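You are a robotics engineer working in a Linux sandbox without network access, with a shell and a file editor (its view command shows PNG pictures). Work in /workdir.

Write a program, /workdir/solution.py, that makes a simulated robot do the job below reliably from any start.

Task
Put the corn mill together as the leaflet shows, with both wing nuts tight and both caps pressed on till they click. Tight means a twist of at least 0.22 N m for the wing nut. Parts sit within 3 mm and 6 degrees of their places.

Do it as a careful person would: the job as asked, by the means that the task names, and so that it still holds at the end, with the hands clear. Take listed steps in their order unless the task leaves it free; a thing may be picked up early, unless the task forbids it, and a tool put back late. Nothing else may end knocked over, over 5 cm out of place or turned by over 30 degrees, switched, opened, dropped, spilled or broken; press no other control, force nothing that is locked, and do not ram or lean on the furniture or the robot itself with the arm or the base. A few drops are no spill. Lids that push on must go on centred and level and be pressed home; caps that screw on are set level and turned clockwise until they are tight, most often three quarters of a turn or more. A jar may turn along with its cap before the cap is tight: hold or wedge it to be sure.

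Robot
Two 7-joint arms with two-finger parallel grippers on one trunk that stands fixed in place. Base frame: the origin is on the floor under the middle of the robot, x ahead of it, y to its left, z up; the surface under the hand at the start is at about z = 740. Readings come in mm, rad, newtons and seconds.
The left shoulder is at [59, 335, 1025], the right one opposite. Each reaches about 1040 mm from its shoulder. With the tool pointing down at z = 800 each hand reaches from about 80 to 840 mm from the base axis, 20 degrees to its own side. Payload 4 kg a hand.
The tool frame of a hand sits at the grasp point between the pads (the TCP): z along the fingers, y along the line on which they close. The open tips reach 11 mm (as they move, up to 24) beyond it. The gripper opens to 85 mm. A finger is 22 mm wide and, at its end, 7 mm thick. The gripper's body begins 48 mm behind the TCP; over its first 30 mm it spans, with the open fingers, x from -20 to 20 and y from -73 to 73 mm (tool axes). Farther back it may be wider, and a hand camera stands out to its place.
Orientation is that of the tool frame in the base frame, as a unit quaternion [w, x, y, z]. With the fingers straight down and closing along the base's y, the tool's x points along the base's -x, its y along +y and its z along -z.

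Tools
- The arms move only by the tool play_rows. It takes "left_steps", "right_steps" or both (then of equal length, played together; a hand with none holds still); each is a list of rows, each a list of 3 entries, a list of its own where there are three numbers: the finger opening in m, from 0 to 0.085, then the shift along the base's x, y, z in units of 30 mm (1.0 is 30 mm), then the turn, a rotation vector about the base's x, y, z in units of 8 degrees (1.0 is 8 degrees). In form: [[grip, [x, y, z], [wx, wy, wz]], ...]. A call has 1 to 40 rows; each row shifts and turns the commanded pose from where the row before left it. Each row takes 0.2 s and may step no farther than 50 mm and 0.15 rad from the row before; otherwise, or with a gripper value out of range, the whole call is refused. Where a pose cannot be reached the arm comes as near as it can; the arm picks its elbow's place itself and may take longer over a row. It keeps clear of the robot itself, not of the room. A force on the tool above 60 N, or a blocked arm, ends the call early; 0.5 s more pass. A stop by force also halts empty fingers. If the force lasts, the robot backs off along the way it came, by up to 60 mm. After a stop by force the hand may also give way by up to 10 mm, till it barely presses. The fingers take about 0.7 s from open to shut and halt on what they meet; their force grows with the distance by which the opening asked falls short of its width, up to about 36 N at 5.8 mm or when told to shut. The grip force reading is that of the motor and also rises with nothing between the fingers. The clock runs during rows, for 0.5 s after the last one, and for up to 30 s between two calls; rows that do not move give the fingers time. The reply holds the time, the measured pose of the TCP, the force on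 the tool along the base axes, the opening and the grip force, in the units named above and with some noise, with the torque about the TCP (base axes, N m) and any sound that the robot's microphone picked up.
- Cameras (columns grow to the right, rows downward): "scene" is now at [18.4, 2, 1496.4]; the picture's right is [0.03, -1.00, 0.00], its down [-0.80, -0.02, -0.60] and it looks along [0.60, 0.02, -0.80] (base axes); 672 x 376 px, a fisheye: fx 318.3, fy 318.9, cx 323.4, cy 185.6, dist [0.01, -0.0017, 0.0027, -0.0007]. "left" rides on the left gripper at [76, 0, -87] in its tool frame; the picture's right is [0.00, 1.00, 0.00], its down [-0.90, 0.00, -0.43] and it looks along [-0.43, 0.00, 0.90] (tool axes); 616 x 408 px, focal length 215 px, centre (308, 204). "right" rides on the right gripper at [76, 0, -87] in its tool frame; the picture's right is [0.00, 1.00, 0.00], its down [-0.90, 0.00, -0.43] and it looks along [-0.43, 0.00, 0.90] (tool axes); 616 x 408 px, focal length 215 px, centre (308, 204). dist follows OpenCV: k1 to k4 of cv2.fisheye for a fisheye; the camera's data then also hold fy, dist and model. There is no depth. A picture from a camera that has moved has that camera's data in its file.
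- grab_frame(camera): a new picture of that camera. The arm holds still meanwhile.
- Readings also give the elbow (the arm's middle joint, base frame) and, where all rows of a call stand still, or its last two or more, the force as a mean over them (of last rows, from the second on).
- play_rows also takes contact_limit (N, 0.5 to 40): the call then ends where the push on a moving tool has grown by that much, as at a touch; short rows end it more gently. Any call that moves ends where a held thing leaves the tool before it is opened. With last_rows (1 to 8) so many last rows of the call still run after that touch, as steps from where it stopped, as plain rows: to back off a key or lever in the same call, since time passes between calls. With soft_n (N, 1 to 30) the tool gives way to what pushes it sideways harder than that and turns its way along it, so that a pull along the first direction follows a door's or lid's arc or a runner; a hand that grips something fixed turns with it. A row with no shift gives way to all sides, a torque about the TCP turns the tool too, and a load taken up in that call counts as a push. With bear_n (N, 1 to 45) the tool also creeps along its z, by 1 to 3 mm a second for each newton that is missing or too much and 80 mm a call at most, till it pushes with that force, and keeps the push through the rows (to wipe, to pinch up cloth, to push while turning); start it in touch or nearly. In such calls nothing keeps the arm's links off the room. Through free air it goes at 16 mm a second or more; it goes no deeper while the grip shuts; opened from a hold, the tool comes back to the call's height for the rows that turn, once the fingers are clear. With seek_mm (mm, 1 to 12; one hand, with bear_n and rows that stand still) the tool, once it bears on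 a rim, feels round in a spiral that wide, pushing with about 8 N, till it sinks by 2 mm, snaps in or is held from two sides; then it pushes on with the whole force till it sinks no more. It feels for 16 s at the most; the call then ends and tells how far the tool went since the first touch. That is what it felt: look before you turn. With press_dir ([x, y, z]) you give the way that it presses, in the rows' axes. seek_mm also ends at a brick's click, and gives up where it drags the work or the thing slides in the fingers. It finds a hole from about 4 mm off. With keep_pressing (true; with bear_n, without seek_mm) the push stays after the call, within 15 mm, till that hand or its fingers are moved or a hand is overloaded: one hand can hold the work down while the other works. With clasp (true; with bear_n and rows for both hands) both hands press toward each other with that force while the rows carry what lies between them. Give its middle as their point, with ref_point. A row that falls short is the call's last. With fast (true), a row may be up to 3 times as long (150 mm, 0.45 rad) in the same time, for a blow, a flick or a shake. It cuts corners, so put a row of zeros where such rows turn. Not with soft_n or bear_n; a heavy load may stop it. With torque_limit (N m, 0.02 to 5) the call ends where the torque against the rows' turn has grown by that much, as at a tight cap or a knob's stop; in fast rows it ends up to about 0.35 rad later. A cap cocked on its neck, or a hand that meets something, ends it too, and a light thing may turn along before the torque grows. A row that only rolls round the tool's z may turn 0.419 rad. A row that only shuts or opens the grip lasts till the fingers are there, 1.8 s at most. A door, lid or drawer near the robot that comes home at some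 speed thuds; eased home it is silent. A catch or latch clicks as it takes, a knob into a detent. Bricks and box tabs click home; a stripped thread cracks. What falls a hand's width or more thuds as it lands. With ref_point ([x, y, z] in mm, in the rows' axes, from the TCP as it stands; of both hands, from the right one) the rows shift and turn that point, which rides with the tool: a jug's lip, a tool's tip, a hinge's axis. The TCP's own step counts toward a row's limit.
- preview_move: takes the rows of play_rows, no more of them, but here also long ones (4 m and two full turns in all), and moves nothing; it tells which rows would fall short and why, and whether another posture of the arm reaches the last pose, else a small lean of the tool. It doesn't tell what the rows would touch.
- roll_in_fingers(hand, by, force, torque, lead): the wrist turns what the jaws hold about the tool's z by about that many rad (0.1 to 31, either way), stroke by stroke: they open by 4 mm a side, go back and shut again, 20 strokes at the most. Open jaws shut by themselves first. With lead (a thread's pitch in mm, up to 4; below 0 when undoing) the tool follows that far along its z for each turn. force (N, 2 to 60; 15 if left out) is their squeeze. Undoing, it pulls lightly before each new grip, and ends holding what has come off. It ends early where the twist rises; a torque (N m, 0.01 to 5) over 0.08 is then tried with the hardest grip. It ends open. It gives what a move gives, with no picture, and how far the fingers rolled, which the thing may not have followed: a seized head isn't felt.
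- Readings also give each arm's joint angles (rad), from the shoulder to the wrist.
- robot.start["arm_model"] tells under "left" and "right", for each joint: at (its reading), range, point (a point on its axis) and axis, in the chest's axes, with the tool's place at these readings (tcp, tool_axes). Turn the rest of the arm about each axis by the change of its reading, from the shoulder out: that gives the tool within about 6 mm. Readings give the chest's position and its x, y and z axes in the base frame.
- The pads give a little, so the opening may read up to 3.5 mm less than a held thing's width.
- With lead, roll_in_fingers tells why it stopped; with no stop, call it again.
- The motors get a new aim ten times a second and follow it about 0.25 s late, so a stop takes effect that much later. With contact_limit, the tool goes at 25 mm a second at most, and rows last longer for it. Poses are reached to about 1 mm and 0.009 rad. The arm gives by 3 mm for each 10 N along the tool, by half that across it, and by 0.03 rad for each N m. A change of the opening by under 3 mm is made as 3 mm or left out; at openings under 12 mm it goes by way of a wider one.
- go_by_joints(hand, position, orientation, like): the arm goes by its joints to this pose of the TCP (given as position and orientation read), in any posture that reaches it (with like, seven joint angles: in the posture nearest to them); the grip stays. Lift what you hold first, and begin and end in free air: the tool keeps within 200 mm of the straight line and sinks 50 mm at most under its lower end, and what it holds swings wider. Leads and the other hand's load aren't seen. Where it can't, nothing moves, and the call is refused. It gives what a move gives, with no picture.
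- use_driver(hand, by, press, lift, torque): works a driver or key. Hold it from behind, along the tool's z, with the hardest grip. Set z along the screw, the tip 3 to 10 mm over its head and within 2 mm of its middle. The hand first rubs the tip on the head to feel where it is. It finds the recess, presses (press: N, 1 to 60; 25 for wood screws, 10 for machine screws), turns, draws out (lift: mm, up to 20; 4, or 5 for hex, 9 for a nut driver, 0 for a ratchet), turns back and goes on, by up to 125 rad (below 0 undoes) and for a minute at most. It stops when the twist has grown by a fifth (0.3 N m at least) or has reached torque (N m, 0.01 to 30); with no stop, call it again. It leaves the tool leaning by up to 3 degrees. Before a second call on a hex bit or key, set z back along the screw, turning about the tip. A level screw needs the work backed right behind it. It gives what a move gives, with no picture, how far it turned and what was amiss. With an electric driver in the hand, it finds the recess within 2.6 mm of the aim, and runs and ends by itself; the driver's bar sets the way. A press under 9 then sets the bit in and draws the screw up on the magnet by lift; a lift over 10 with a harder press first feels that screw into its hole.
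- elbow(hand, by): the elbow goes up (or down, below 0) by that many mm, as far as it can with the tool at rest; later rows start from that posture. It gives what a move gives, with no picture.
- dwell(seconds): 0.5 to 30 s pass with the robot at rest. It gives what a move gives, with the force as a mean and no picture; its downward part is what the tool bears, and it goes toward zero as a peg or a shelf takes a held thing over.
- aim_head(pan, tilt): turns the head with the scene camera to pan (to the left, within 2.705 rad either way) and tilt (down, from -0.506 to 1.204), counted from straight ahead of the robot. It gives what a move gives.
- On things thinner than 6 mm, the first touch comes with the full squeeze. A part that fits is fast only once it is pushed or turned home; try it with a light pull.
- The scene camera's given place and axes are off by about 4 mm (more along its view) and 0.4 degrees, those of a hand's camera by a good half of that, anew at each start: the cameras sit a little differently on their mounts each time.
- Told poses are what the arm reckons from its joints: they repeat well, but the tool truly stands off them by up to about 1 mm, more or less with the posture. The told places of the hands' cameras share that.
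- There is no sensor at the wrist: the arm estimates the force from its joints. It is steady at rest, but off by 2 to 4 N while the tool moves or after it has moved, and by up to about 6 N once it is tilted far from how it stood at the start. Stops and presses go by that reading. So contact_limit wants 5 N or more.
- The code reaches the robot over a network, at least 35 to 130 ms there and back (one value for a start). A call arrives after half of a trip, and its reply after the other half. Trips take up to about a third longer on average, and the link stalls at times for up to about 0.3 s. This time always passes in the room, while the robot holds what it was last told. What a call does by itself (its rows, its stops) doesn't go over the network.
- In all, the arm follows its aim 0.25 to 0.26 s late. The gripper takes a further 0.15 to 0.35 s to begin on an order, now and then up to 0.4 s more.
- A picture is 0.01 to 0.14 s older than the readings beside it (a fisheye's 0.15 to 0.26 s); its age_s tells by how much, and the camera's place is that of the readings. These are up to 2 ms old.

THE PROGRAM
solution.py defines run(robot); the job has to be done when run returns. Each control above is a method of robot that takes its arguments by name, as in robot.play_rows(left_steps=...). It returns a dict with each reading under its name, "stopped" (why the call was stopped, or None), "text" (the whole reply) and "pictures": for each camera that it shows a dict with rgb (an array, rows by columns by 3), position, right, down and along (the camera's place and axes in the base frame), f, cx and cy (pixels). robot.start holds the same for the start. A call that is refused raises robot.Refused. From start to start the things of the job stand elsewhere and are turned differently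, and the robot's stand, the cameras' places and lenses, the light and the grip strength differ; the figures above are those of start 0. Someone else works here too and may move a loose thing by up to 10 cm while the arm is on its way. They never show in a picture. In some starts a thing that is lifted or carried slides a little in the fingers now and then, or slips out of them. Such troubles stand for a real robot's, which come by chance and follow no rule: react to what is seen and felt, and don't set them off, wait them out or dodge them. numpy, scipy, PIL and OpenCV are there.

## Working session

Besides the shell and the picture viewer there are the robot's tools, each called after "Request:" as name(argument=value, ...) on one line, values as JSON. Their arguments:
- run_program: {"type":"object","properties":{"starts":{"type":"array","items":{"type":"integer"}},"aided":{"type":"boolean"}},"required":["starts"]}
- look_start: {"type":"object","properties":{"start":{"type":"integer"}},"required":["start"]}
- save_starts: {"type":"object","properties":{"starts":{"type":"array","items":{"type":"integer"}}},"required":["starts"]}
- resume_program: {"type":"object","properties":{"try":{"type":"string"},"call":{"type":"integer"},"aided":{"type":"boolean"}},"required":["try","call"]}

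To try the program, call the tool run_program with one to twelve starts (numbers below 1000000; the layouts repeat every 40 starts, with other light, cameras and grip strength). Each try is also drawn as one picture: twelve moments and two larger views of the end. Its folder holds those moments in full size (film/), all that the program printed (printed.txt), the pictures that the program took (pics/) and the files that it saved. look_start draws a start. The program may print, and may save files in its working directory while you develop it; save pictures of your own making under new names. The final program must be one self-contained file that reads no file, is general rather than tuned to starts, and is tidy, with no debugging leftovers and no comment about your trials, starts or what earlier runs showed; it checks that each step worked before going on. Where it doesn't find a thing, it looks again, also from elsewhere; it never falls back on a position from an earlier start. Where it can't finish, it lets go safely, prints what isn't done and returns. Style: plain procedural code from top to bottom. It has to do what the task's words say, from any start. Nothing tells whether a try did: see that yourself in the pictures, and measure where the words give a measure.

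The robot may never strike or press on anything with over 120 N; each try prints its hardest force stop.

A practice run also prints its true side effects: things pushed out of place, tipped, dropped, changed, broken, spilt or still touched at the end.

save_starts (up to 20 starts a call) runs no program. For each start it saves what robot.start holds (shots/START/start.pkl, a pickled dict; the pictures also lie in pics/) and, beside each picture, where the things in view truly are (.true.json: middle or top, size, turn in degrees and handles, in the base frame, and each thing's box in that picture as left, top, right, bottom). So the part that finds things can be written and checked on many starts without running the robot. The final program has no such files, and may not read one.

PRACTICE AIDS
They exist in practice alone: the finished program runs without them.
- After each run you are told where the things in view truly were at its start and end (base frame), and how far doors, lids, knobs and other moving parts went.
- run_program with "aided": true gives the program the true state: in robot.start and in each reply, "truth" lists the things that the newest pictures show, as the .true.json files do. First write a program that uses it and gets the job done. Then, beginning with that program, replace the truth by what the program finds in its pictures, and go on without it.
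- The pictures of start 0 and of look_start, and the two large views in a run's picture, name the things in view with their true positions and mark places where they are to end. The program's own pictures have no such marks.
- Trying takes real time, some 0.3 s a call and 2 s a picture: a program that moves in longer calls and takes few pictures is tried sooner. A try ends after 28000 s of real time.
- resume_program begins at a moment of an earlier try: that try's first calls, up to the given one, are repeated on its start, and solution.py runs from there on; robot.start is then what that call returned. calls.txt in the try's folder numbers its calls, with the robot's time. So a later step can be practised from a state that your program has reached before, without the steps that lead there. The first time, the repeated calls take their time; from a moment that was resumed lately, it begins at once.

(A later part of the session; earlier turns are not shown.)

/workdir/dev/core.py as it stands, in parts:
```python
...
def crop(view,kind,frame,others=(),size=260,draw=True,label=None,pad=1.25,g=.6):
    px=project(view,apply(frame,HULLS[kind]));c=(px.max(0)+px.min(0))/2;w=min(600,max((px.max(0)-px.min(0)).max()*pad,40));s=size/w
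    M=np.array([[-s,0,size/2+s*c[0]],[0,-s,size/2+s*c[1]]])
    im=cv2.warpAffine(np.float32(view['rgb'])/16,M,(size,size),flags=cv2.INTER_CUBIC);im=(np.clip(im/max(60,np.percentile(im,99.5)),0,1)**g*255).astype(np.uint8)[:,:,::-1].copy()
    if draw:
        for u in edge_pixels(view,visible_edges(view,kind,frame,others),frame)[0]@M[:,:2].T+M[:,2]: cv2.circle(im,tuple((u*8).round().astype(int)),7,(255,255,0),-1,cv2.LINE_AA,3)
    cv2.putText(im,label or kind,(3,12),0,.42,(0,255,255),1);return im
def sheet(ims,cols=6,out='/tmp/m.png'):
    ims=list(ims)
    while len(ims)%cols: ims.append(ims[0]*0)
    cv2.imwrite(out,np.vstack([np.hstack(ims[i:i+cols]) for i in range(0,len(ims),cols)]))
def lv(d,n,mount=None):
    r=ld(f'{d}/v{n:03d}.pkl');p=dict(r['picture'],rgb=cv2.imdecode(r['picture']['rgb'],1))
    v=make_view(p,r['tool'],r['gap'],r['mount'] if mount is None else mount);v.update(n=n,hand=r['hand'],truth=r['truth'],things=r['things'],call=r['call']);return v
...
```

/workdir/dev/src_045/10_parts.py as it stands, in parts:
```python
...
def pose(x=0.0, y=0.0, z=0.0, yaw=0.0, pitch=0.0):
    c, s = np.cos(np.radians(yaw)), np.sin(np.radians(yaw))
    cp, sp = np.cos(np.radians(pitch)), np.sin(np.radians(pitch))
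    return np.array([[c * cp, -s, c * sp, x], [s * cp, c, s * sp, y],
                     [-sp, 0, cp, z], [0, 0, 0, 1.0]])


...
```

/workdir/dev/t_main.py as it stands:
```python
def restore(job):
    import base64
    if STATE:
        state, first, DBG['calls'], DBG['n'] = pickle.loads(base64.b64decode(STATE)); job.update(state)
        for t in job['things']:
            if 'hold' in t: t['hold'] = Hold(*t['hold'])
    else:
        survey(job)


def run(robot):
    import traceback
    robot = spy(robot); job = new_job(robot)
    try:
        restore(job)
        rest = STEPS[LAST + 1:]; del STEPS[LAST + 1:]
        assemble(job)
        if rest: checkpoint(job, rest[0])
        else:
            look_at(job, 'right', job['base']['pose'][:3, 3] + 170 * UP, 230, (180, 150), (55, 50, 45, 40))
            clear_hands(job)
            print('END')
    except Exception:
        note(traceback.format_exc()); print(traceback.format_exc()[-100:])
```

```bash
cd /workdir/dev; cat src/90_job* src/55_seek*; cat core.py; cat build.py
```

```text
# ---------------------------------------------------------------- the job

MOST_MISHAPS = 5


def plan_fitting(job, thing, step):
    """The cost and grasp for bringing a part to its seat; most fallen parts have to be laid out first."""
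    lying, flat = is_lying(thing['pose']), not is_raised(step.kind, thing['pose'])
    if lying and step.kind in (*SMALL, 'crank') or flat and step.kind == 'washer':
        return np.inf, None
    seat, lift = seat_pose(job, step, step.seat), hover_height(job, step) - step.seat
    return plan_turning(job, thing, seat, spins_of(step.kind, step.key), lift)[:2]


def fetch(job, step):
    """Picks up a loose part for the step; tells which and with which hand, or with None if it has fallen home."""
    loose = [thing for thing in things_of(job, step.kind) if not thing['fitted']]
    for _ in range(14):
        for thing in loose:
            thing['seat'] = seat_pose(job, step, step.seat)
            unseen = all(other['pose'] is None for other in loose)
            if thing['pose'] is None and (unseen or thing['last place'] is not None):
                seek_again(job, thing)
            if has_fallen_home(thing):
                return thing, None
        plans = [(*plan_fitting(job, thing, step), thing) for thing in loose if thing['pose'] is not None]
        _, grasp, thing = cheapest([plan for plan in plans if plan[2]['last place'] is not None] or plans)
        if grasp is None:
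            rearrange(job, thing)
        elif pick(job, thing, grasp):
            return thing, grasp.hand
    raise Trouble(f'the {step.kind} could not be picked up')


def put_back(job, hand):
    """Sets the held part down: a small one in the open, else where it was taken from."""
    thing = job['loads'][hand]
    kind, goals = thing['kind'], [thing['taken from']]
    if kind in SMALL and not is_lying(goals[0]):
        goals = [pose(*spot, yaw) for spot in free_spots(job, kind) for yaw in range(0, 360, 30)] or goals
    costs = [seat_cost(job, hand, thing['hold'], goal @ inverse(thing['held']), goal, 40,
                       surroundings(job, thing, goal[:3, 3], MAT + 1)) for goal in goals]
    set_down(job, hand, goals[np.argmin(costs)] if min(costs) < np.inf else thing['taken from'])


def empty_hands(job):
    for hand in SIDES:
        if job['loads'][hand]:
            put_back(job, hand)


def place_part(job, step):
    """Brings the step's part to its seat."""
    if step.kind == 'pan':
        clear_round_mill(job)
    elif step.kind == CAPS[0]:
        job['sounds'] = []
    elif step.on == 'crank':
        find_crank(job)
    elif on_loose_spindle(job, step):
        find_lean(job)
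    thing, hand = fetch(job, step)
    checkpoint(job, step)  # DBG
    if hand:
        slide_on(job, hand, step)
        leave_on_seat(job, hand, step)
    else:
        count_as_fitted(job, step, thing)
    job['placed'].append(thing)


def check_last_part(job):
    """After a mishap in fastening a part, sees whether it is still on its seat."""
    thing = job['placed'][-1]
    kind, scene = thing['kind'], scene_of(job, thing)
    views = views_of(job, middle_of(kind, thing['pose']), 180)
    bare = [without_known(view, scene) for view in views]
    note('   last part', [view['n'] for view in views], *fit_on_guide(views, bare, kind, shifted(thing['pose'], -8 * UP), scene[2:]))  # DBG
    if views and fit_on_guide(views, bare, kind, shifted(thing['pose'], -8 * UP), scene[2:])[0] < FAIR - 0.1:
        lose_sight(job['placed'].pop())


def do_step(job):
    """Does the next step, or what is left of it."""
    step = STEPS[job['done']]
    empty_hands(job)
    checkpoint(job, step)  # DBG
    if len(job['placed']) > job['done'] and step.kind != 'crank':
        check_last_part(job)
    if len(job['placed']) == job['done']:
        place_part(job, step)
    if step.kind == 'wing nut':
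        screw_down(job, job['placed'][-1])
    elif step.kind in CAPS:
        snap_on(job, job['placed'][-1])
    if step.kind in ('crank', 'blue cap'):
        swing_crank(job)
    if step.kind == 'blue cap':
        level_crank(job)
    job['done'] += 1


def assemble(job):
    """Goes through the steps, with new tries after a mishap."""
    mishaps = collections.Counter()
    while job['done'] < len(STEPS):
        try:
            do_step(job)
        except Trouble as trouble:
            note('TROUBLE', trouble, photograph(job, job['at work'])['n'])  # DBG
            mishaps[job['done']] += 1
            if mishaps[job['done']] > MOST_MISHAPS:
                raise
            print(f'Trying again: {trouble}.')


def clear_hands(job):
    """Sets down what is still held and takes both hands away from the work."""
    try:
        empty_hands(job)
        for hand in SIDES:
            if job['arms'][hand]['rest'] is not None:
                park(job, hand)
    except (Trouble, job['robot'].Refused) as trouble:
        print(f'The hands are not clear: {trouble}.')


def run(robot):
    job = new_job(robot)
    try:
        survey(job)
        assemble(job)
        print('The mill is together, both wing nuts are tight and both caps have clicked.')
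    except (Trouble, robot.Refused) as trouble:
        print(f"Stopped: {trouble}. Not done: {', '.join(step.kind for step in STEPS[job['done']:])}.")
    clear_hands(job)


# ---------------------------------------------------------------- looking for a lost part

def views_of(job, place, distance):
    """Views of a place from above and from three sides."""
    hands = sorted(SIDES, reverse=bool(place[1] < job['base']['pose'][1, 3]))
    views = []
    for hand, yaws in itertools.product(hands, ((180, 150, 210), (90, 60, 30), (270, 240, 0))):
        if hand == hands[0] or len(views) < 2:
            views += look_at(job, hand, place, distance, yaws) or look_at(job, hand, place, distance + 110, yaws)
    return views


def scene_of(job, *but):
    return [('mat', job['mat']), ('fixtures', job['mat']), *known_things(job, *but)]


def with_strays(job, thing, views, place, span, fits):
    """The fits of a part on the mat, together with those on its guide and on other things."""
    kind, seat, scene = thing['kind'], thing['seat'], scene_of(job)
    bare = [without_known(view, scene) for view in views]
    if seat is not None and length(seat[:2, 3] - place[:2]) < span:
        fits = [*fits, fit_on_guide(views, bare, kind, seat, scene[2:])]
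        note('      on guide', *fits[-1])  # DBG
    if not fits or best_fit(fits)[0] < SURE:
        fits = fits + [(score - 0.1, frame) for score, frame in find_astray(views, bare, kind, place, span, scene)
                       if kind != 'washer' or is_open_ground(kind, apply(inverse(job['mat']), frame[:3, 3]))]
    return fits


def look_closer(job, thing, fit):
    """A part's fit anew, by views from close by."""
    kind, place, known = thing['kind'], middle_of(thing['kind'], fit[1]), known_things(job)
    views = views_of(job, place, 160 + RADII[kind] + HEIGHTS[kind] / 2)
    if len(views) < 2:
        return min(fit[0], FAIR), fit[1]
    fit = fit_resting(views, kind, np.r_[place[:2], MAT], known, job['mat'], (0, *ROLLS.get(kind, ())))
    fits = [] if is_taken(middle_of(kind, fit[1]), known) else [fit]
    fits = with_strays(job, thing, views, place, 15 + max(RADII[kind], HEIGHTS[kind]) / 2, fits)
    note('      closer', [view['n'] for view in views], *fit, *best_fit([(0.0, fit[1]), *fits]))  # DBG
    return best_fit([(0.0, fit[1]), *fits])


def seek_again(job, thing):
    """Looks for a part that is not where it was: round that place, then all over the mat."""
    kind, last, fits, tried = thing['kind'], thing['pose'], [], []
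    if last is not None:
        lose_sight(thing)
    places = [apply(job['mat'], [x, y, 0]) for x in (380, 190, 0, -190, -380) for y in (-150, 40)]
    if thing['last place'] is not None:
        near = np.r_[thing['last place'][:2], MAT]
        places = [near, *sorted(places, key=lambda place: length(place - near))]
    for count, place in enumerate(places):
        views, guesses = views_of(job, place, 270 + HEIGHTS[kind]), []
        if views:
            guesses = find_parts(views, kind, 1, around(place, 175), known_things(job), job['mat'], ROLLS.get(kind))
            guesses = distinct_fits(kind, with_strays(job, thing, views, place, 135, guesses), 2)
        note('   seek', kind, place, [view['n'] for view in views], *guesses)  # DBG
        for score, frame in guesses:
            if score > max([FAIR - 0.1] + [fit[0] - 0.15 for fit in fits]) and not is_taken(middle_of(kind, frame), tried):
                score, frame = look_closer(job, thing, (score, frame))
                missed = last is not None and is_taken(middle_of(kind, frame), [(kind, last)])
                fits.append((score - 0.05 * min(len(thing['misses']), 5) * missed, frame))
                tried.append((kind, frame))
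        if fits and best_fit(fits)[0] > SURE - 0.1 - 0.02 * count:
            break
    if not fits or best_fit(fits)[0] < FAIR - 0.1:
        raise Trouble(f'the {kind} is not to be found')
    thing['pose'], thing['confirmed'] = best_fit(fits)[1], True
    if last is None or length(middle_of(kind, thing['pose']) - middle_of(kind, last)) > 4:
        thing['misses'] = []
import glob,os,sys,pickle,time
for f in sorted(glob.glob('/workdir/dev/src/*.py')): exec(compile(open(f).read(),f,'exec'))
np.set_printoptions(precision=2,suppress=True,linewidth=160)
NAMES={'corn mill base':'base','masa pan':'pan','furrowed bed stone':'bed stone','bronze bush':'bush','steel spindle':'spindle','runner stone':'runner stone','feed worm':'worm','corn hopper':'hopper','spacer tube':'tube','bridge bar':'bridge','washer':'washer','crank arm':'crank','wooden crank grip':'grip','wing nut':'wing nut','black spindle cap':'black cap','blue grip cap':'blue cap'}
def true_things(ts):
    out={}
    for t in ts:
        k=NAMES.get(t['name'],t['name']);f=pose(*t['centre'][:2],t['foot_top_z'][0],t['yaw'])
        if k=='crank': f=f@pose(-(HULLS[k][:,0].max()+HULLS[k][:,0].min())/2)
        out.setdefault((k,tuple(t['centre'])),(k,f))
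    return list(out.values())
def ld(f): return pickle.load(open(f,'rb'))
def crop(view,kind,frame,others=(),size=260,draw=True,label=None,pad=1.25,g=.6):
    px=project(view,apply(frame,HULLS[kind]));c=(px.max(0)+px.min(0))/2;w=min(600,max((px.max(0)-px.min(0)).max()*pad,40));s=size/w
    M=np.array([[-s,0,size/2+s*c[0]],[0,-s,size/2+s*c[1]]])
    im=cv2.warpAffine(np.float32(view['rgb'])/16,M,(size,size),flags=cv2.INTER_CUBIC);im=(np.clip(im/max(60,np.percentile(im,99.5)),0,1)**g*255).astype(np.uint8)[:,:,::-1].copy()
    if draw:
        for u in edge_pixels(view,visible_edges(view,kind,frame,others),frame)[0]@M[:,:2].T+M[:,2]: cv2.circle(im,tuple((u*8).round().astype(int)),7,(255,255,0),-1,cv2.LINE_AA,3)
    cv2.putText(im,label or kind,(3,12),0,.42,(0,255,255),1);return im
def sheet(ims,cols=6,out='/tmp/m.png'):
    ims=list(ims)
    while len(ims)%cols: ims.append(ims[0]*0)
    cv2.imwrite(out,np.vstack([np.hstack(ims[i:i+cols]) for i in range(0,len(ims),cols)]))
def lv(d,n,mount=None):
    r=ld(f'{d}/v{n:03d}.pkl');p=dict(r['picture'],rgb=cv2.imdecode(r['picture']['rgb'],1))
    v=make_view(p,r['tool'],r['gap'],r['mount'] if mount is None else mount);v.update(n=n,hand=r['hand'],truth=r['truth'],things=r['things'],call=r['call']);return v
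def rundir(s): return sorted(glob.glob(f'/workdir/runs/*_start{s}'))[-1]
import json
def start_truth(s): return true_things(sum([json.load(open(f))['things'] for f in glob.glob(f'/workdir/shots/{s}/pics/*.true.json')],[]))
def start_views(s):
    d=ld(f'/workdir/shots/{s}/start.pkl');return [make_view(d['pictures']['scene'])]+[make_view(d['pictures'][h],tool_now({'reply':d},h)) for h in SIDES]
L=[]
def tilt_of(f): return np.degrees(np.arccos(np.clip(f[2,2],-1,1)))
def note(*a): L.append(a)
# build.py final | build.py [last=N] [from=RUN:TAG] [extra.py ...]
import sys,glob,base64,pickle
src=''.join(open(f).read() for f in sorted(glob.glob('/workdir/dev/src/*.py')))
opt=dict(a.split('=') for a in sys.argv[1:] if '=' in a);extra=[a for a in sys.argv[1:] if a.endswith('.py')] or ['/workdir/dev/t_main.py']
if sys.argv[1:]==['final']:
    src=''.join(l for l in src.splitlines(True) if not l.rstrip().endswith('# DBG'))
else:
    state=None
    if 'from' in opt:
        r,t=opt['from'].split(':');d=glob.glob(f'/workdir/runs/{r}')[0];raw=open(f'{d}/ck{t}.pkl','rb').read();state=base64.b64encode(raw);print('resume',d.split('/')[-1],'call',pickle.loads(raw)[2])
    src+=open('/workdir/dev/dbg.py').read()+f'\n\nSTATE={state!r}\nLAST={opt.get("last",99)}\nMOST={opt.get("most",1500)}\n'+''.join('\n\n'+open(f).read() for f in extra)
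compile(src,'s','exec');open('/workdir/solution.py','w').write(src);print(src.count('\n'),'lines')
```

```bash
cd /workdir/dev; W=170 ./st 045_start21 11 400 | tail -n +150 | grep -v '^    #' | grep -v 'inf None' | head -60; cat > /tmp/a.py <<'E'
from core import *
d='/workdir/runs/045_start21'
ims=[]
for n in (133,136,137,138,139,140,141,145,146,155,156,157,162,163,164):
    v=lv(d,n); ims.append(crop(v,'washer',pose(545,-120,757),size=300,draw=False,label=str(n),pad=4))
sheet(ims,5)
E
PYTHONPATH=. python3 /tmp/a.py
```

```text
   plan black cap 22.31 (right 20.8 270 -45 0 40.8) <420.9 132.8 760.1 yaw 180.0 tilt 90.0>
   plan black cap 19.11 (right 20.8 270 -45 0 40.8) <460.4 -127.3 760.1 yaw 180.0 tilt 90.0>
   plan black cap 9.906 (right 20.8 90 20 -1.6 40.8) <460.4 -127.3 760.1 yaw 180.0 tilt 90.0>
   plan black cap 17.94 (right 20.8 270 -38 0 40.8) <460.4 -127.3 760.1 yaw 180.0 tilt 90.0>
   sight black cap [165] 1.1 [0.85] <536.1 -120.4 764.2 yaw 20.9 tilt 175.4> [-0.56 0.03 -0.06]
   sight black cap [165, 166] 1.09 [0.86 0.83] <536.4 -120.2 763.9 yaw 19.4 tilt 177.0> [ 0.27 0.19 -0.29]
   gripped black cap 167 20.5 moved [-0.27 0.28 -0.08] held [-10.92 0.35 17.73] 0.71
TROUBLE the black cap cannot be set down 168
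   load 169 slide 0 gain 0 
== step 11 washer call 558 t 1142
   plan washer 7.699 (right 16 179.9 10 0 36) <581.1 118.7 898.5 yaw -105.3>
   plan black cap 13.07 (right 20.8 270 -52 0 40.8) <420.7 27.8 760.1 yaw 0.0 tilt 90.0>
   plan black cap 14.8 (right 20.8 90 45 0 40.8) <420.7 27.8 760.1 yaw 0.0 tilt 90.0>
   plan black cap 15.3 (left 20.8 90 38 0 40.8) <420.7 12.8 760.1 yaw 180.0 tilt 90.0>
   plan black cap 14.95 (left 20.8 90 38 0 40.8) <420.7 12.8 760.1 yaw 180.0 tilt 90.0>
   plan black cap 15.97 (left 20.8 90 38 0 28.8) <420.7 12.8 760.1 yaw 180.0 tilt 90.0>
   plan black cap 19.97 (right 20.8 270 -52 0 28.8) <420.7 27.8 760.1 yaw 0.0 tilt 90.0>
   plan black cap 15.34 (right 20.8 270 -59 0 40.8) <420.9 132.8 760.1 yaw 180.0 tilt 90.0>
   plan black cap 18.91 (right 20.8 270 -59 0 40.8) <420.9 132.8 760.1 yaw 180.0 tilt 90.0>
   plan black cap 16.42 (left 20.8 270 -45 0 40.8) <420.9 147.8 760.1 yaw 0.0 tilt 90.0>
   plan black cap 14.89 (left 20.8 270 -45 0 40.8) <420.9 147.8 760.1 yaw 0.0 tilt 90.0>
   plan black cap 17.66 (left 20.8 90 38 0 28.8) <420.9 132.8 760.1 yaw 180.0 tilt 90.0>
   plan black cap 24.83 (right 20.8 270 -59 0 40.8) <420.9 132.8 760.1 yaw 180.0 tilt 90.0>
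   plan black cap 20.15 (left 20.8 270 -52 0 40.8) <460.4 -112.3 760.1 yaw 0.0 tilt 90.0>
   plan black cap 20.46 (right 20.8 90 30 0 28.8) <460.4 -127.3 760.1 yaw 180.0 tilt 90.0>
   plan black cap 19.38 (right 20.8 270 -52 0 28.8) <460.4 -127.3 760.1 yaw 180.0 tilt 90.0>
   plan black cap 11.89 (right 20.8 90 38 0 40.8) <460.4 -127.3 760.1 yaw 180.0 tilt 90.0>
   plan black cap 13.37 (right 20.8 90 38 0 40.8) <460.4 -127.3 760.1 yaw 180.0 tilt 90.0>
   plan black cap 25.42 (left 20.8 270 -52 0 40.8) <460.4 -112.3 760.1 yaw 0.0 tilt 90.0>
   plan black cap 12.27 (left 20.8 90 30 0 40.8) <501.0 227.7 760.1 yaw 0.0 tilt 90.0>
   plan black cap 12.68 (left 20.8 90 30 0 40.8) <501.0 227.7 760.1 yaw 0.0 tilt 90.0>
   plan black cap 13.84 (left 20.8 90 30 0 28.8) <501.0 227.7 760.1 yaw 0.0 tilt 90.0>
   sight black cap [170] 1.1 [0.86] <536.1 -120.0 763.7 yaw 18.3 tilt 177.9> [-0.02 -0.04 -0.11]
   sight black cap [170, 171] 1.08 [0.86 0.83] <536.1 -120.0 763.7 yaw 15.4 tilt 176.7> [ 0.03 -0.01 -0.01]
   gripped black cap 172 20.8 moved [-0.17 -0.83 0.25] held [ 2.41 0.85 13.71] 0.45
   load 173 slide -3.5 gain 0.28 SLID
   plan washer 7.699 (right 16 179.9 10 0 36) <581.1 118.7 898.5 yaw -105.3>
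   plan washer 9 (left 16 59.9 12 1.442 36) <410.3 -229.7 757.0 yaw -60.0>
   sight washer [174] 0.13 [0.08] <525.9 -127.9 750.0> [-9.53 -9.42 0. ]
   travel short left [ 4. -2.2 12.2] [ 0.2 1.5 -0.1] [0.752, 1.117, -0.279, 0.829, 0.483, 1.304, 1.056] [ 59. 13. 73. -67.] [ 58. 12. 73. -68.]
   travel short left [ 1.8 -1.1 12. ] [ 0.6 1.9 -0.5] [0.75, 1.105, -0.276, 0.855, 0.48, 1.283, 1.042] [ 63. 13. 72. -66.] [ 58. 12. 73. -68.]
   travel short left [ 2.8 -1. 11.7] [ 0.3 1.4 -0.4] [0.75, 1.117, -0.274, 0.831, 0.476, 1.302, 1.056] [ 60. 13. 73. -67.] [ 58. 12. 73. -68.]
   plan washer 7.345 (left 16 -0.09723 0 0 36) <581.1 118.7 898.5 yaw 14.7>
   plan washer 11.58 (left 16 14.9 12 1.442 24) <410.3 -229.7 757.0 yaw -15.0>
   plan washer 11.3 (left 16 14.9 22 1.186 24) <410.5 -69.7 757.0 yaw 165.0>
   plan washer 11.54 (left 16 14.9 12 1.442 24) <410.8 70.3 757.0 yaw 165.0>
   travel short left [ -8.5 3. -35.4] [-4.3 -2.7 0.2] [0.888, 1.187, -0.3, 0.667, 0.665, 1.326, 1.726] [ 37. 22. 74. -104.] [ 50. 22. 69. -103.]
   sight washer [175] 0 [0.] <543.3 -110.7 750.0> [7.87 7.83 0. ]
      askew washer 0.1698 0.1528 1.179 <540.6 -110.5 750.8 yaw 0.1 tilt 2.8>
   sight washer [175, 176] 0.17 [0. 0.19] <539.8 -110.3 750.0> [4.41 8.23 0. ]
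   nip 11.1
   left 177 0.4107 <542.3 -112.4 750.0>
   missed washer 24.3 [-0.3 -0. 22.66] 178
   seek washer [ 535.43 -118.5 750. ] [179, 180, 181] (0.6987 <472.1 57.1 750.0>)
      closer [182, 183, 184] 0.2582 <467.7 55.0 750.0> 0.2582 <467.7 55.0 750.0 yaw 0.0 tilt 0.0>
   seek washer [ 620.35 -170.04 750. ] [185, 186, 187]
   seek washer [ 430.35 -169.72 750. ] [188, 189, 190] (0.6924 <471.3 1.1 750.0>) (0.3977 <459.2 -121.3 780.2 yaw -95.9 tilt 23.7>)
      closer [191, 192, 193] 0.2625 <469.1 -1.4 750.0> 0.2625 <469.1 -1.4 750.0 yaw 0.0 tilt 0.0>
      on guide 0.2333 <578.2 116.1 901.0 yaw -90.3>
   seek washer [620.68 19.95 750. ] [194, 195, 196] (0.381 <612.0 -37.3 774.9 yaw -179.8 tilt 29.7>) (0.3696 <682.5 -16.3 751.3 yaw -86.2 tilt 32.0>)Traceback (most recent call last):
  File "/tmp/a.py", line 1, in <module>
    from core import *
  File "/workdir/dev/core.py", line 2, in <module>
    for f in sorted(glob.glob('/workdir/dev/src/*.py')): exec(compile(open(f).read(),f,'exec'))
                                                         ~~~~^^^^^^^^^^^^^^^^^^^^^^^^^^^^^^^^^^
  File "/workdir/dev/src/10_parts.py", line 13, in <module>
    import cv2
ModuleNotFoundError: No module named 'cv2'
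```

View /tmp/m.png

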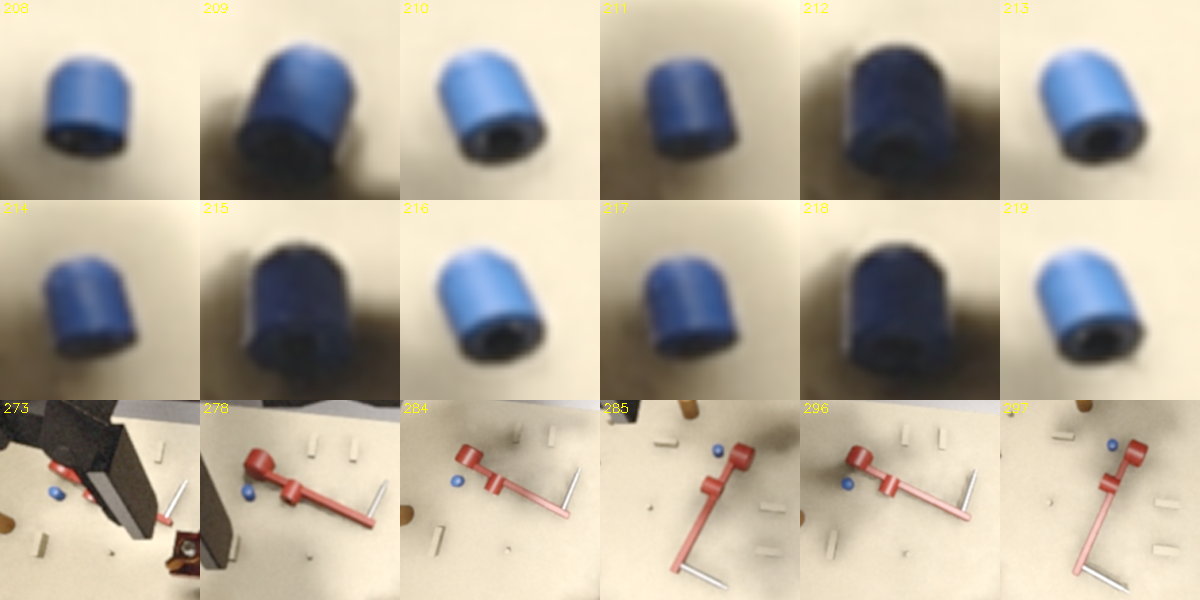

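```bash
cd /workdir/dev; cp /tmp/a.py a_.py; python3 a_.py
```

```text
(no output)
```

View /tmp/m.png

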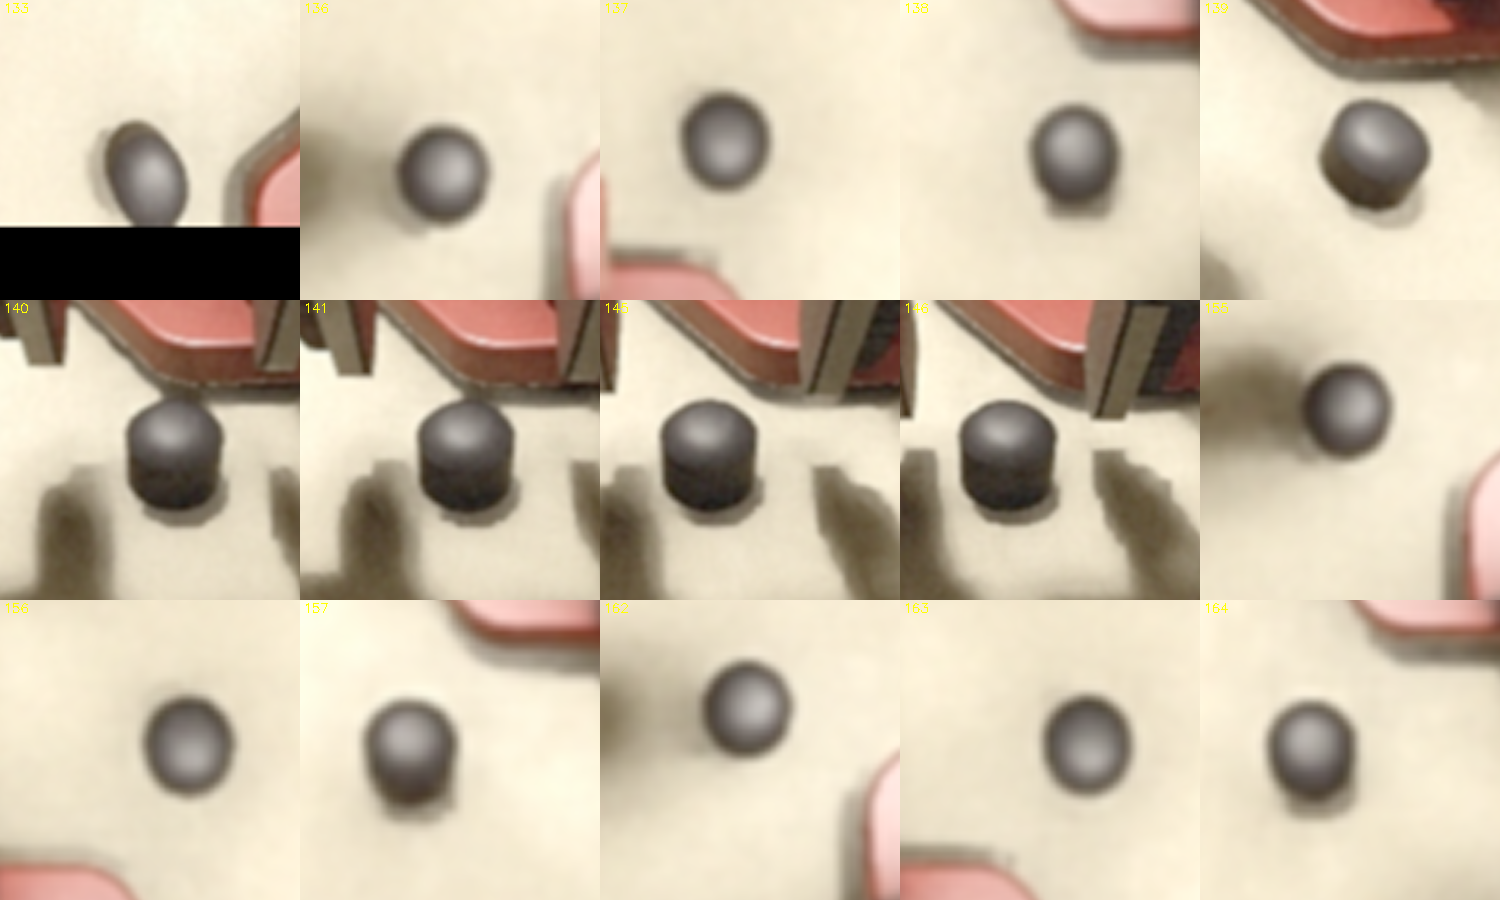

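```bash
cd /workdir/dev; ls ../runs/045_start21 | grep -v '^ck\|^v[0-9]'; ls ../runs/045_start21/film; cat > a_.py <<'E'
from core import *
d='/workdir/runs/045_start21'
ims=[]
for n in (116,117,118,119,120,124):
    v=lv(d,n); ims.append(crop(v,'pan',pose(581,20,790),size=500,draw=False,label=str(n),pad=1.1))
sheet(ims,3)
E
python3 a_.py; cat src/35_stray*
```

```text
arm.txt
calls.txt
film
film.png
log.txt
pics
printed.txt
solution.py
00_0s.png
01_53s.png
02_122s.png
03_200s.png
04_319s.png
05_493s.png
06_682s.png
07_941s.png
08_1169s.png
09_1446s.png
10_1693s.png
11_2025s.png


# ---------------------------------------------------------------- finding a part that rests on other things

GRID, MARGIN = 3.0, 40
TWO_ENDED = ('tube', 'worm', 'grip', 'washer', 'bridge')
STEEPEST = {'pan': 45, 'bed stone': 50, 'runner stone': 50, 'hopper': 100, 'spindle': 120, 'washer': 30,
            'tube': 90, 'worm': 90, 'grip': 90}


def flipped(kind, frame):
    return frame @ pose(z=HEIGHTS[kind], pitch=180)


def squared(kind, frame):
    """A pose that looks the same, with a two-ended part the right way up and a round part's x level."""
    if kind in TWO_ENDED and frame[2, 2] < -0.1:
        frame = flipped(kind, frame)
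    if not LOOKS[kind].period or kind == 'spindle' and is_lying(frame):
        frame = frame @ pose(yaw=np.degrees(np.arctan2(-frame[2, 0], frame[2, 1])))
    return frame


def without_known(view, known):
    """A copy of a view in which the edges of known things count for nothing."""
    field = edge_directions(contrast_image(np.float32(view['rgb']) / 4096))
    for thing in known:
        edges = visible_edges(view, *thing, [other for other in known if other is not thing])
        spacing, onward = max(RADII[thing[0]] / 36, 1.5), np.c_[edges[:, 3:], 0 * edges[:, 3:]]
        edges = np.vstack([edges + along * onward for along in np.arange(-spacing, spacing, 0.7)])
        pixels, across = edge_pixels(view, edges, thing[1])
        doubled = np.c_[across[:, 0] ** 2 - across[:, 1] ** 2, 2 * across[:, 0] * across[:, 1]]
        for aside in np.arange(-2, 2.1, 0.67):
            x, y = np.clip(np.rint(pixels + aside * across), 0, np.array(field.shape[1::-1]) - 1).astype(int).T
            field[y, x] *= ((unit(field[y, x]) * doubled).sum(1) < 0.5)[:, None]
    return dict(view, fields={blur: packed(cv2.GaussianBlur(field, (0, 0), blur)) for blur in (0.5, 1.2)})


def relief(points, corner, size):
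    """The height of the highest point in each cell of a square grid."""
    cells = np.floor((points[:, :2] - corner) / GRID).astype(int)
    inside = ((cells >= 0) & (cells < size)).all(1)
    heights = np.full((size, size), -np.inf, np.float32)
    np.maximum.at(heights, tuple(cells[inside].T), np.float32(points[inside, 2]))
    return heights


def attitudes(kind, level):
    """The turns about its middle, level ones or tilted ones, at which to look for a part."""
    step = min(np.degrees(8 / max(RADII[kind], HEIGHTS[kind] / 2)), 24)
    rolls, pitches = (0, *{**ROLLS, 'crank': (90, 270), 'bridge': (90,)}.get(kind, ())), (0,)
    if kind in ('crank', 'bridge'):
        pitches = (0, 4) if level else (-4, 9, -9, 17, -17, 27, -27)
    elif not level:
        rolls = np.arange(STEEPEST.get(kind, 160), 0, -step)
        pitches = (0, 35, -35) if kind == 'wing nut' else (0,)
    for roll, pitch in itertools.product(rolls, pitches):
        share = 1 if kind in ('crank', 'bridge', 'wing nut') else abs(np.sin(np.radians(roll)))
        for yaw in np.linspace(0, 360, int(360 * share / step) + 1, endpoint=False):
            yield pose(yaw=yaw, pitch=pitch) @ turned(pose(z=-HEIGHTS[kind] / 2), [roll, 0, 0], np.zeros(3))


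def resting_shifts(kind, attitude, ground, corner):
    """The shifts that set a part on the ground, a relief, with its weight between the points that bear it."""
    points = apply(attitude, body_points(kind))
    reach = int(abs(points[:, :2]).max() / GRID) + 1
    under = relief(points * [1, 1, -1], -(reach + 0.5) * GRID, 2 * reach + 1)
    x, y = np.nonzero(under > -np.inf)
    x, y = x[::len(x) // 500 + 1], y[::len(x) // 500 + 1]
    size = len(ground) - 2 * MARGIN
    heights = np.lib.stride_tricks.sliding_window_view(ground, (size, size))[x + MARGIN - reach, y + MARGIN - reach]
    heights = heights.reshape(len(x), -1) + under[x, y, None]
    levels = heights.max(0)
    ways = np.array([pose(yaw=yaw)[:2, 0] for yaw in heading_of(attitude) + np.arange(0, 360, 45)])
    beyond = ways @ ((np.c_[x, y] - reach) * GRID - points[:, :2].mean(0)).T > -GRID
    steady = (np.float32(beyond) @ np.float32(heights > levels - 4.5)).all(0)
    cells = np.mgrid[:size, :size].reshape(2, -1).T
    return np.c_[corner + (cells + MARGIN + 0.5) * GRID, levels][steady]


def rough_fits(views, kind, place, ground, corner, level):
    """For each attitude, the score and pose of the best place on the ground."""
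    for attitude in attitudes(kind, level):
        shifts = resting_shifts(kind, attitude, ground, corner) - place
        frame, weights = shifted(attitude, place), np.ones(len(shifts))
        if LOOKS[kind].colour and len(shifts):
            points = apply(frame, body_points(kind)[::len(body_points(kind)) // 12]) + shifts[:, None]
            shares = [sample(colour_map(view, LOOKS[kind].colour), project(view, points)) for view in views]
            weights = 0.3 + np.mean(shares, (0, 2))
            best = np.argsort(-weights)[:300]
            shifts, weights = shifts[best], weights[best]
        if len(shifts):
            edges = [visible_edges(view, kind, frame) for view in views]
            edges = [shown[::len(shown) // 70 + 1] for shown in edges]
            scores = weights * sum(edge_scores(view, shown, frame, shifts, 1.2) for view, shown in zip(views, edges))
            yield scores.max() / max(sum(map(len, edges)), 12), shifted(frame, shifts[scores.argmax()])


def fit_freely(views, bare, kind, frame, known):
    """The best fit near frame at any height and tilt; bare are the views without the known things' edges."""
    slack = [4, 4, 4, 8, 8, 8 * bool(LOOKS[kind].period)]
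    frame = refine(views, kind, frame, slack, known, frame @ pose(z=HEIGHTS[kind] / 2), (4, 4, 3, 3, 2, 2, 1.5))
    return likeness(views + bare, kind, frame, known), squared(kind, frame)


def find_astray(views, bare, kind, place, span, scene):
    """Fits of a part within span of place that may rest on the things of the scene or lean on them."""
    half, fits = int(span / GRID) + MARGIN, []
    corner = place[:2] - half * GRID
    ground = relief(np.vstack([apply(frame, body_points(name)) for name, frame in scene]), corner, 2 * half)
    ground = np.maximum(ground + 2, TABLE + 1)
    for level in (True, False):
        rough = rough_fits(bare, kind, np.r_[place[:2], MAT + 40], ground, corner, level)
        for _, frame in sorted(rough, key=lambda fit: -fit[0])[:8]:
            fits.append(fit_freely(views, bare, kind, frame, scene[2:]))
        if fits and best_fit(fits)[0] > SURE:
            break
    return fits


def fit_on_guide(views, bare, kind, seat, known):
    """The fit of a part that has come down its guide, to its seat or nearly."""
    turns = range(0, LOOKS[kind].period or 1, 5) if kind != 'bridge' else (0,)
    frame = search(bare, kind, seat, 4, 2, turns, known, range(0, 25, 2))
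    frame = refine(views, kind, frame, [2, 2, 1, 0, 0, 3 * bool(LOOKS[kind].period)], known)
    score, askew = fit_freely(views, bare, kind, frame, known)
    return best_fit([(likeness(views + bare, kind, frame, known), frame), (score - 0.1, askew)])
```

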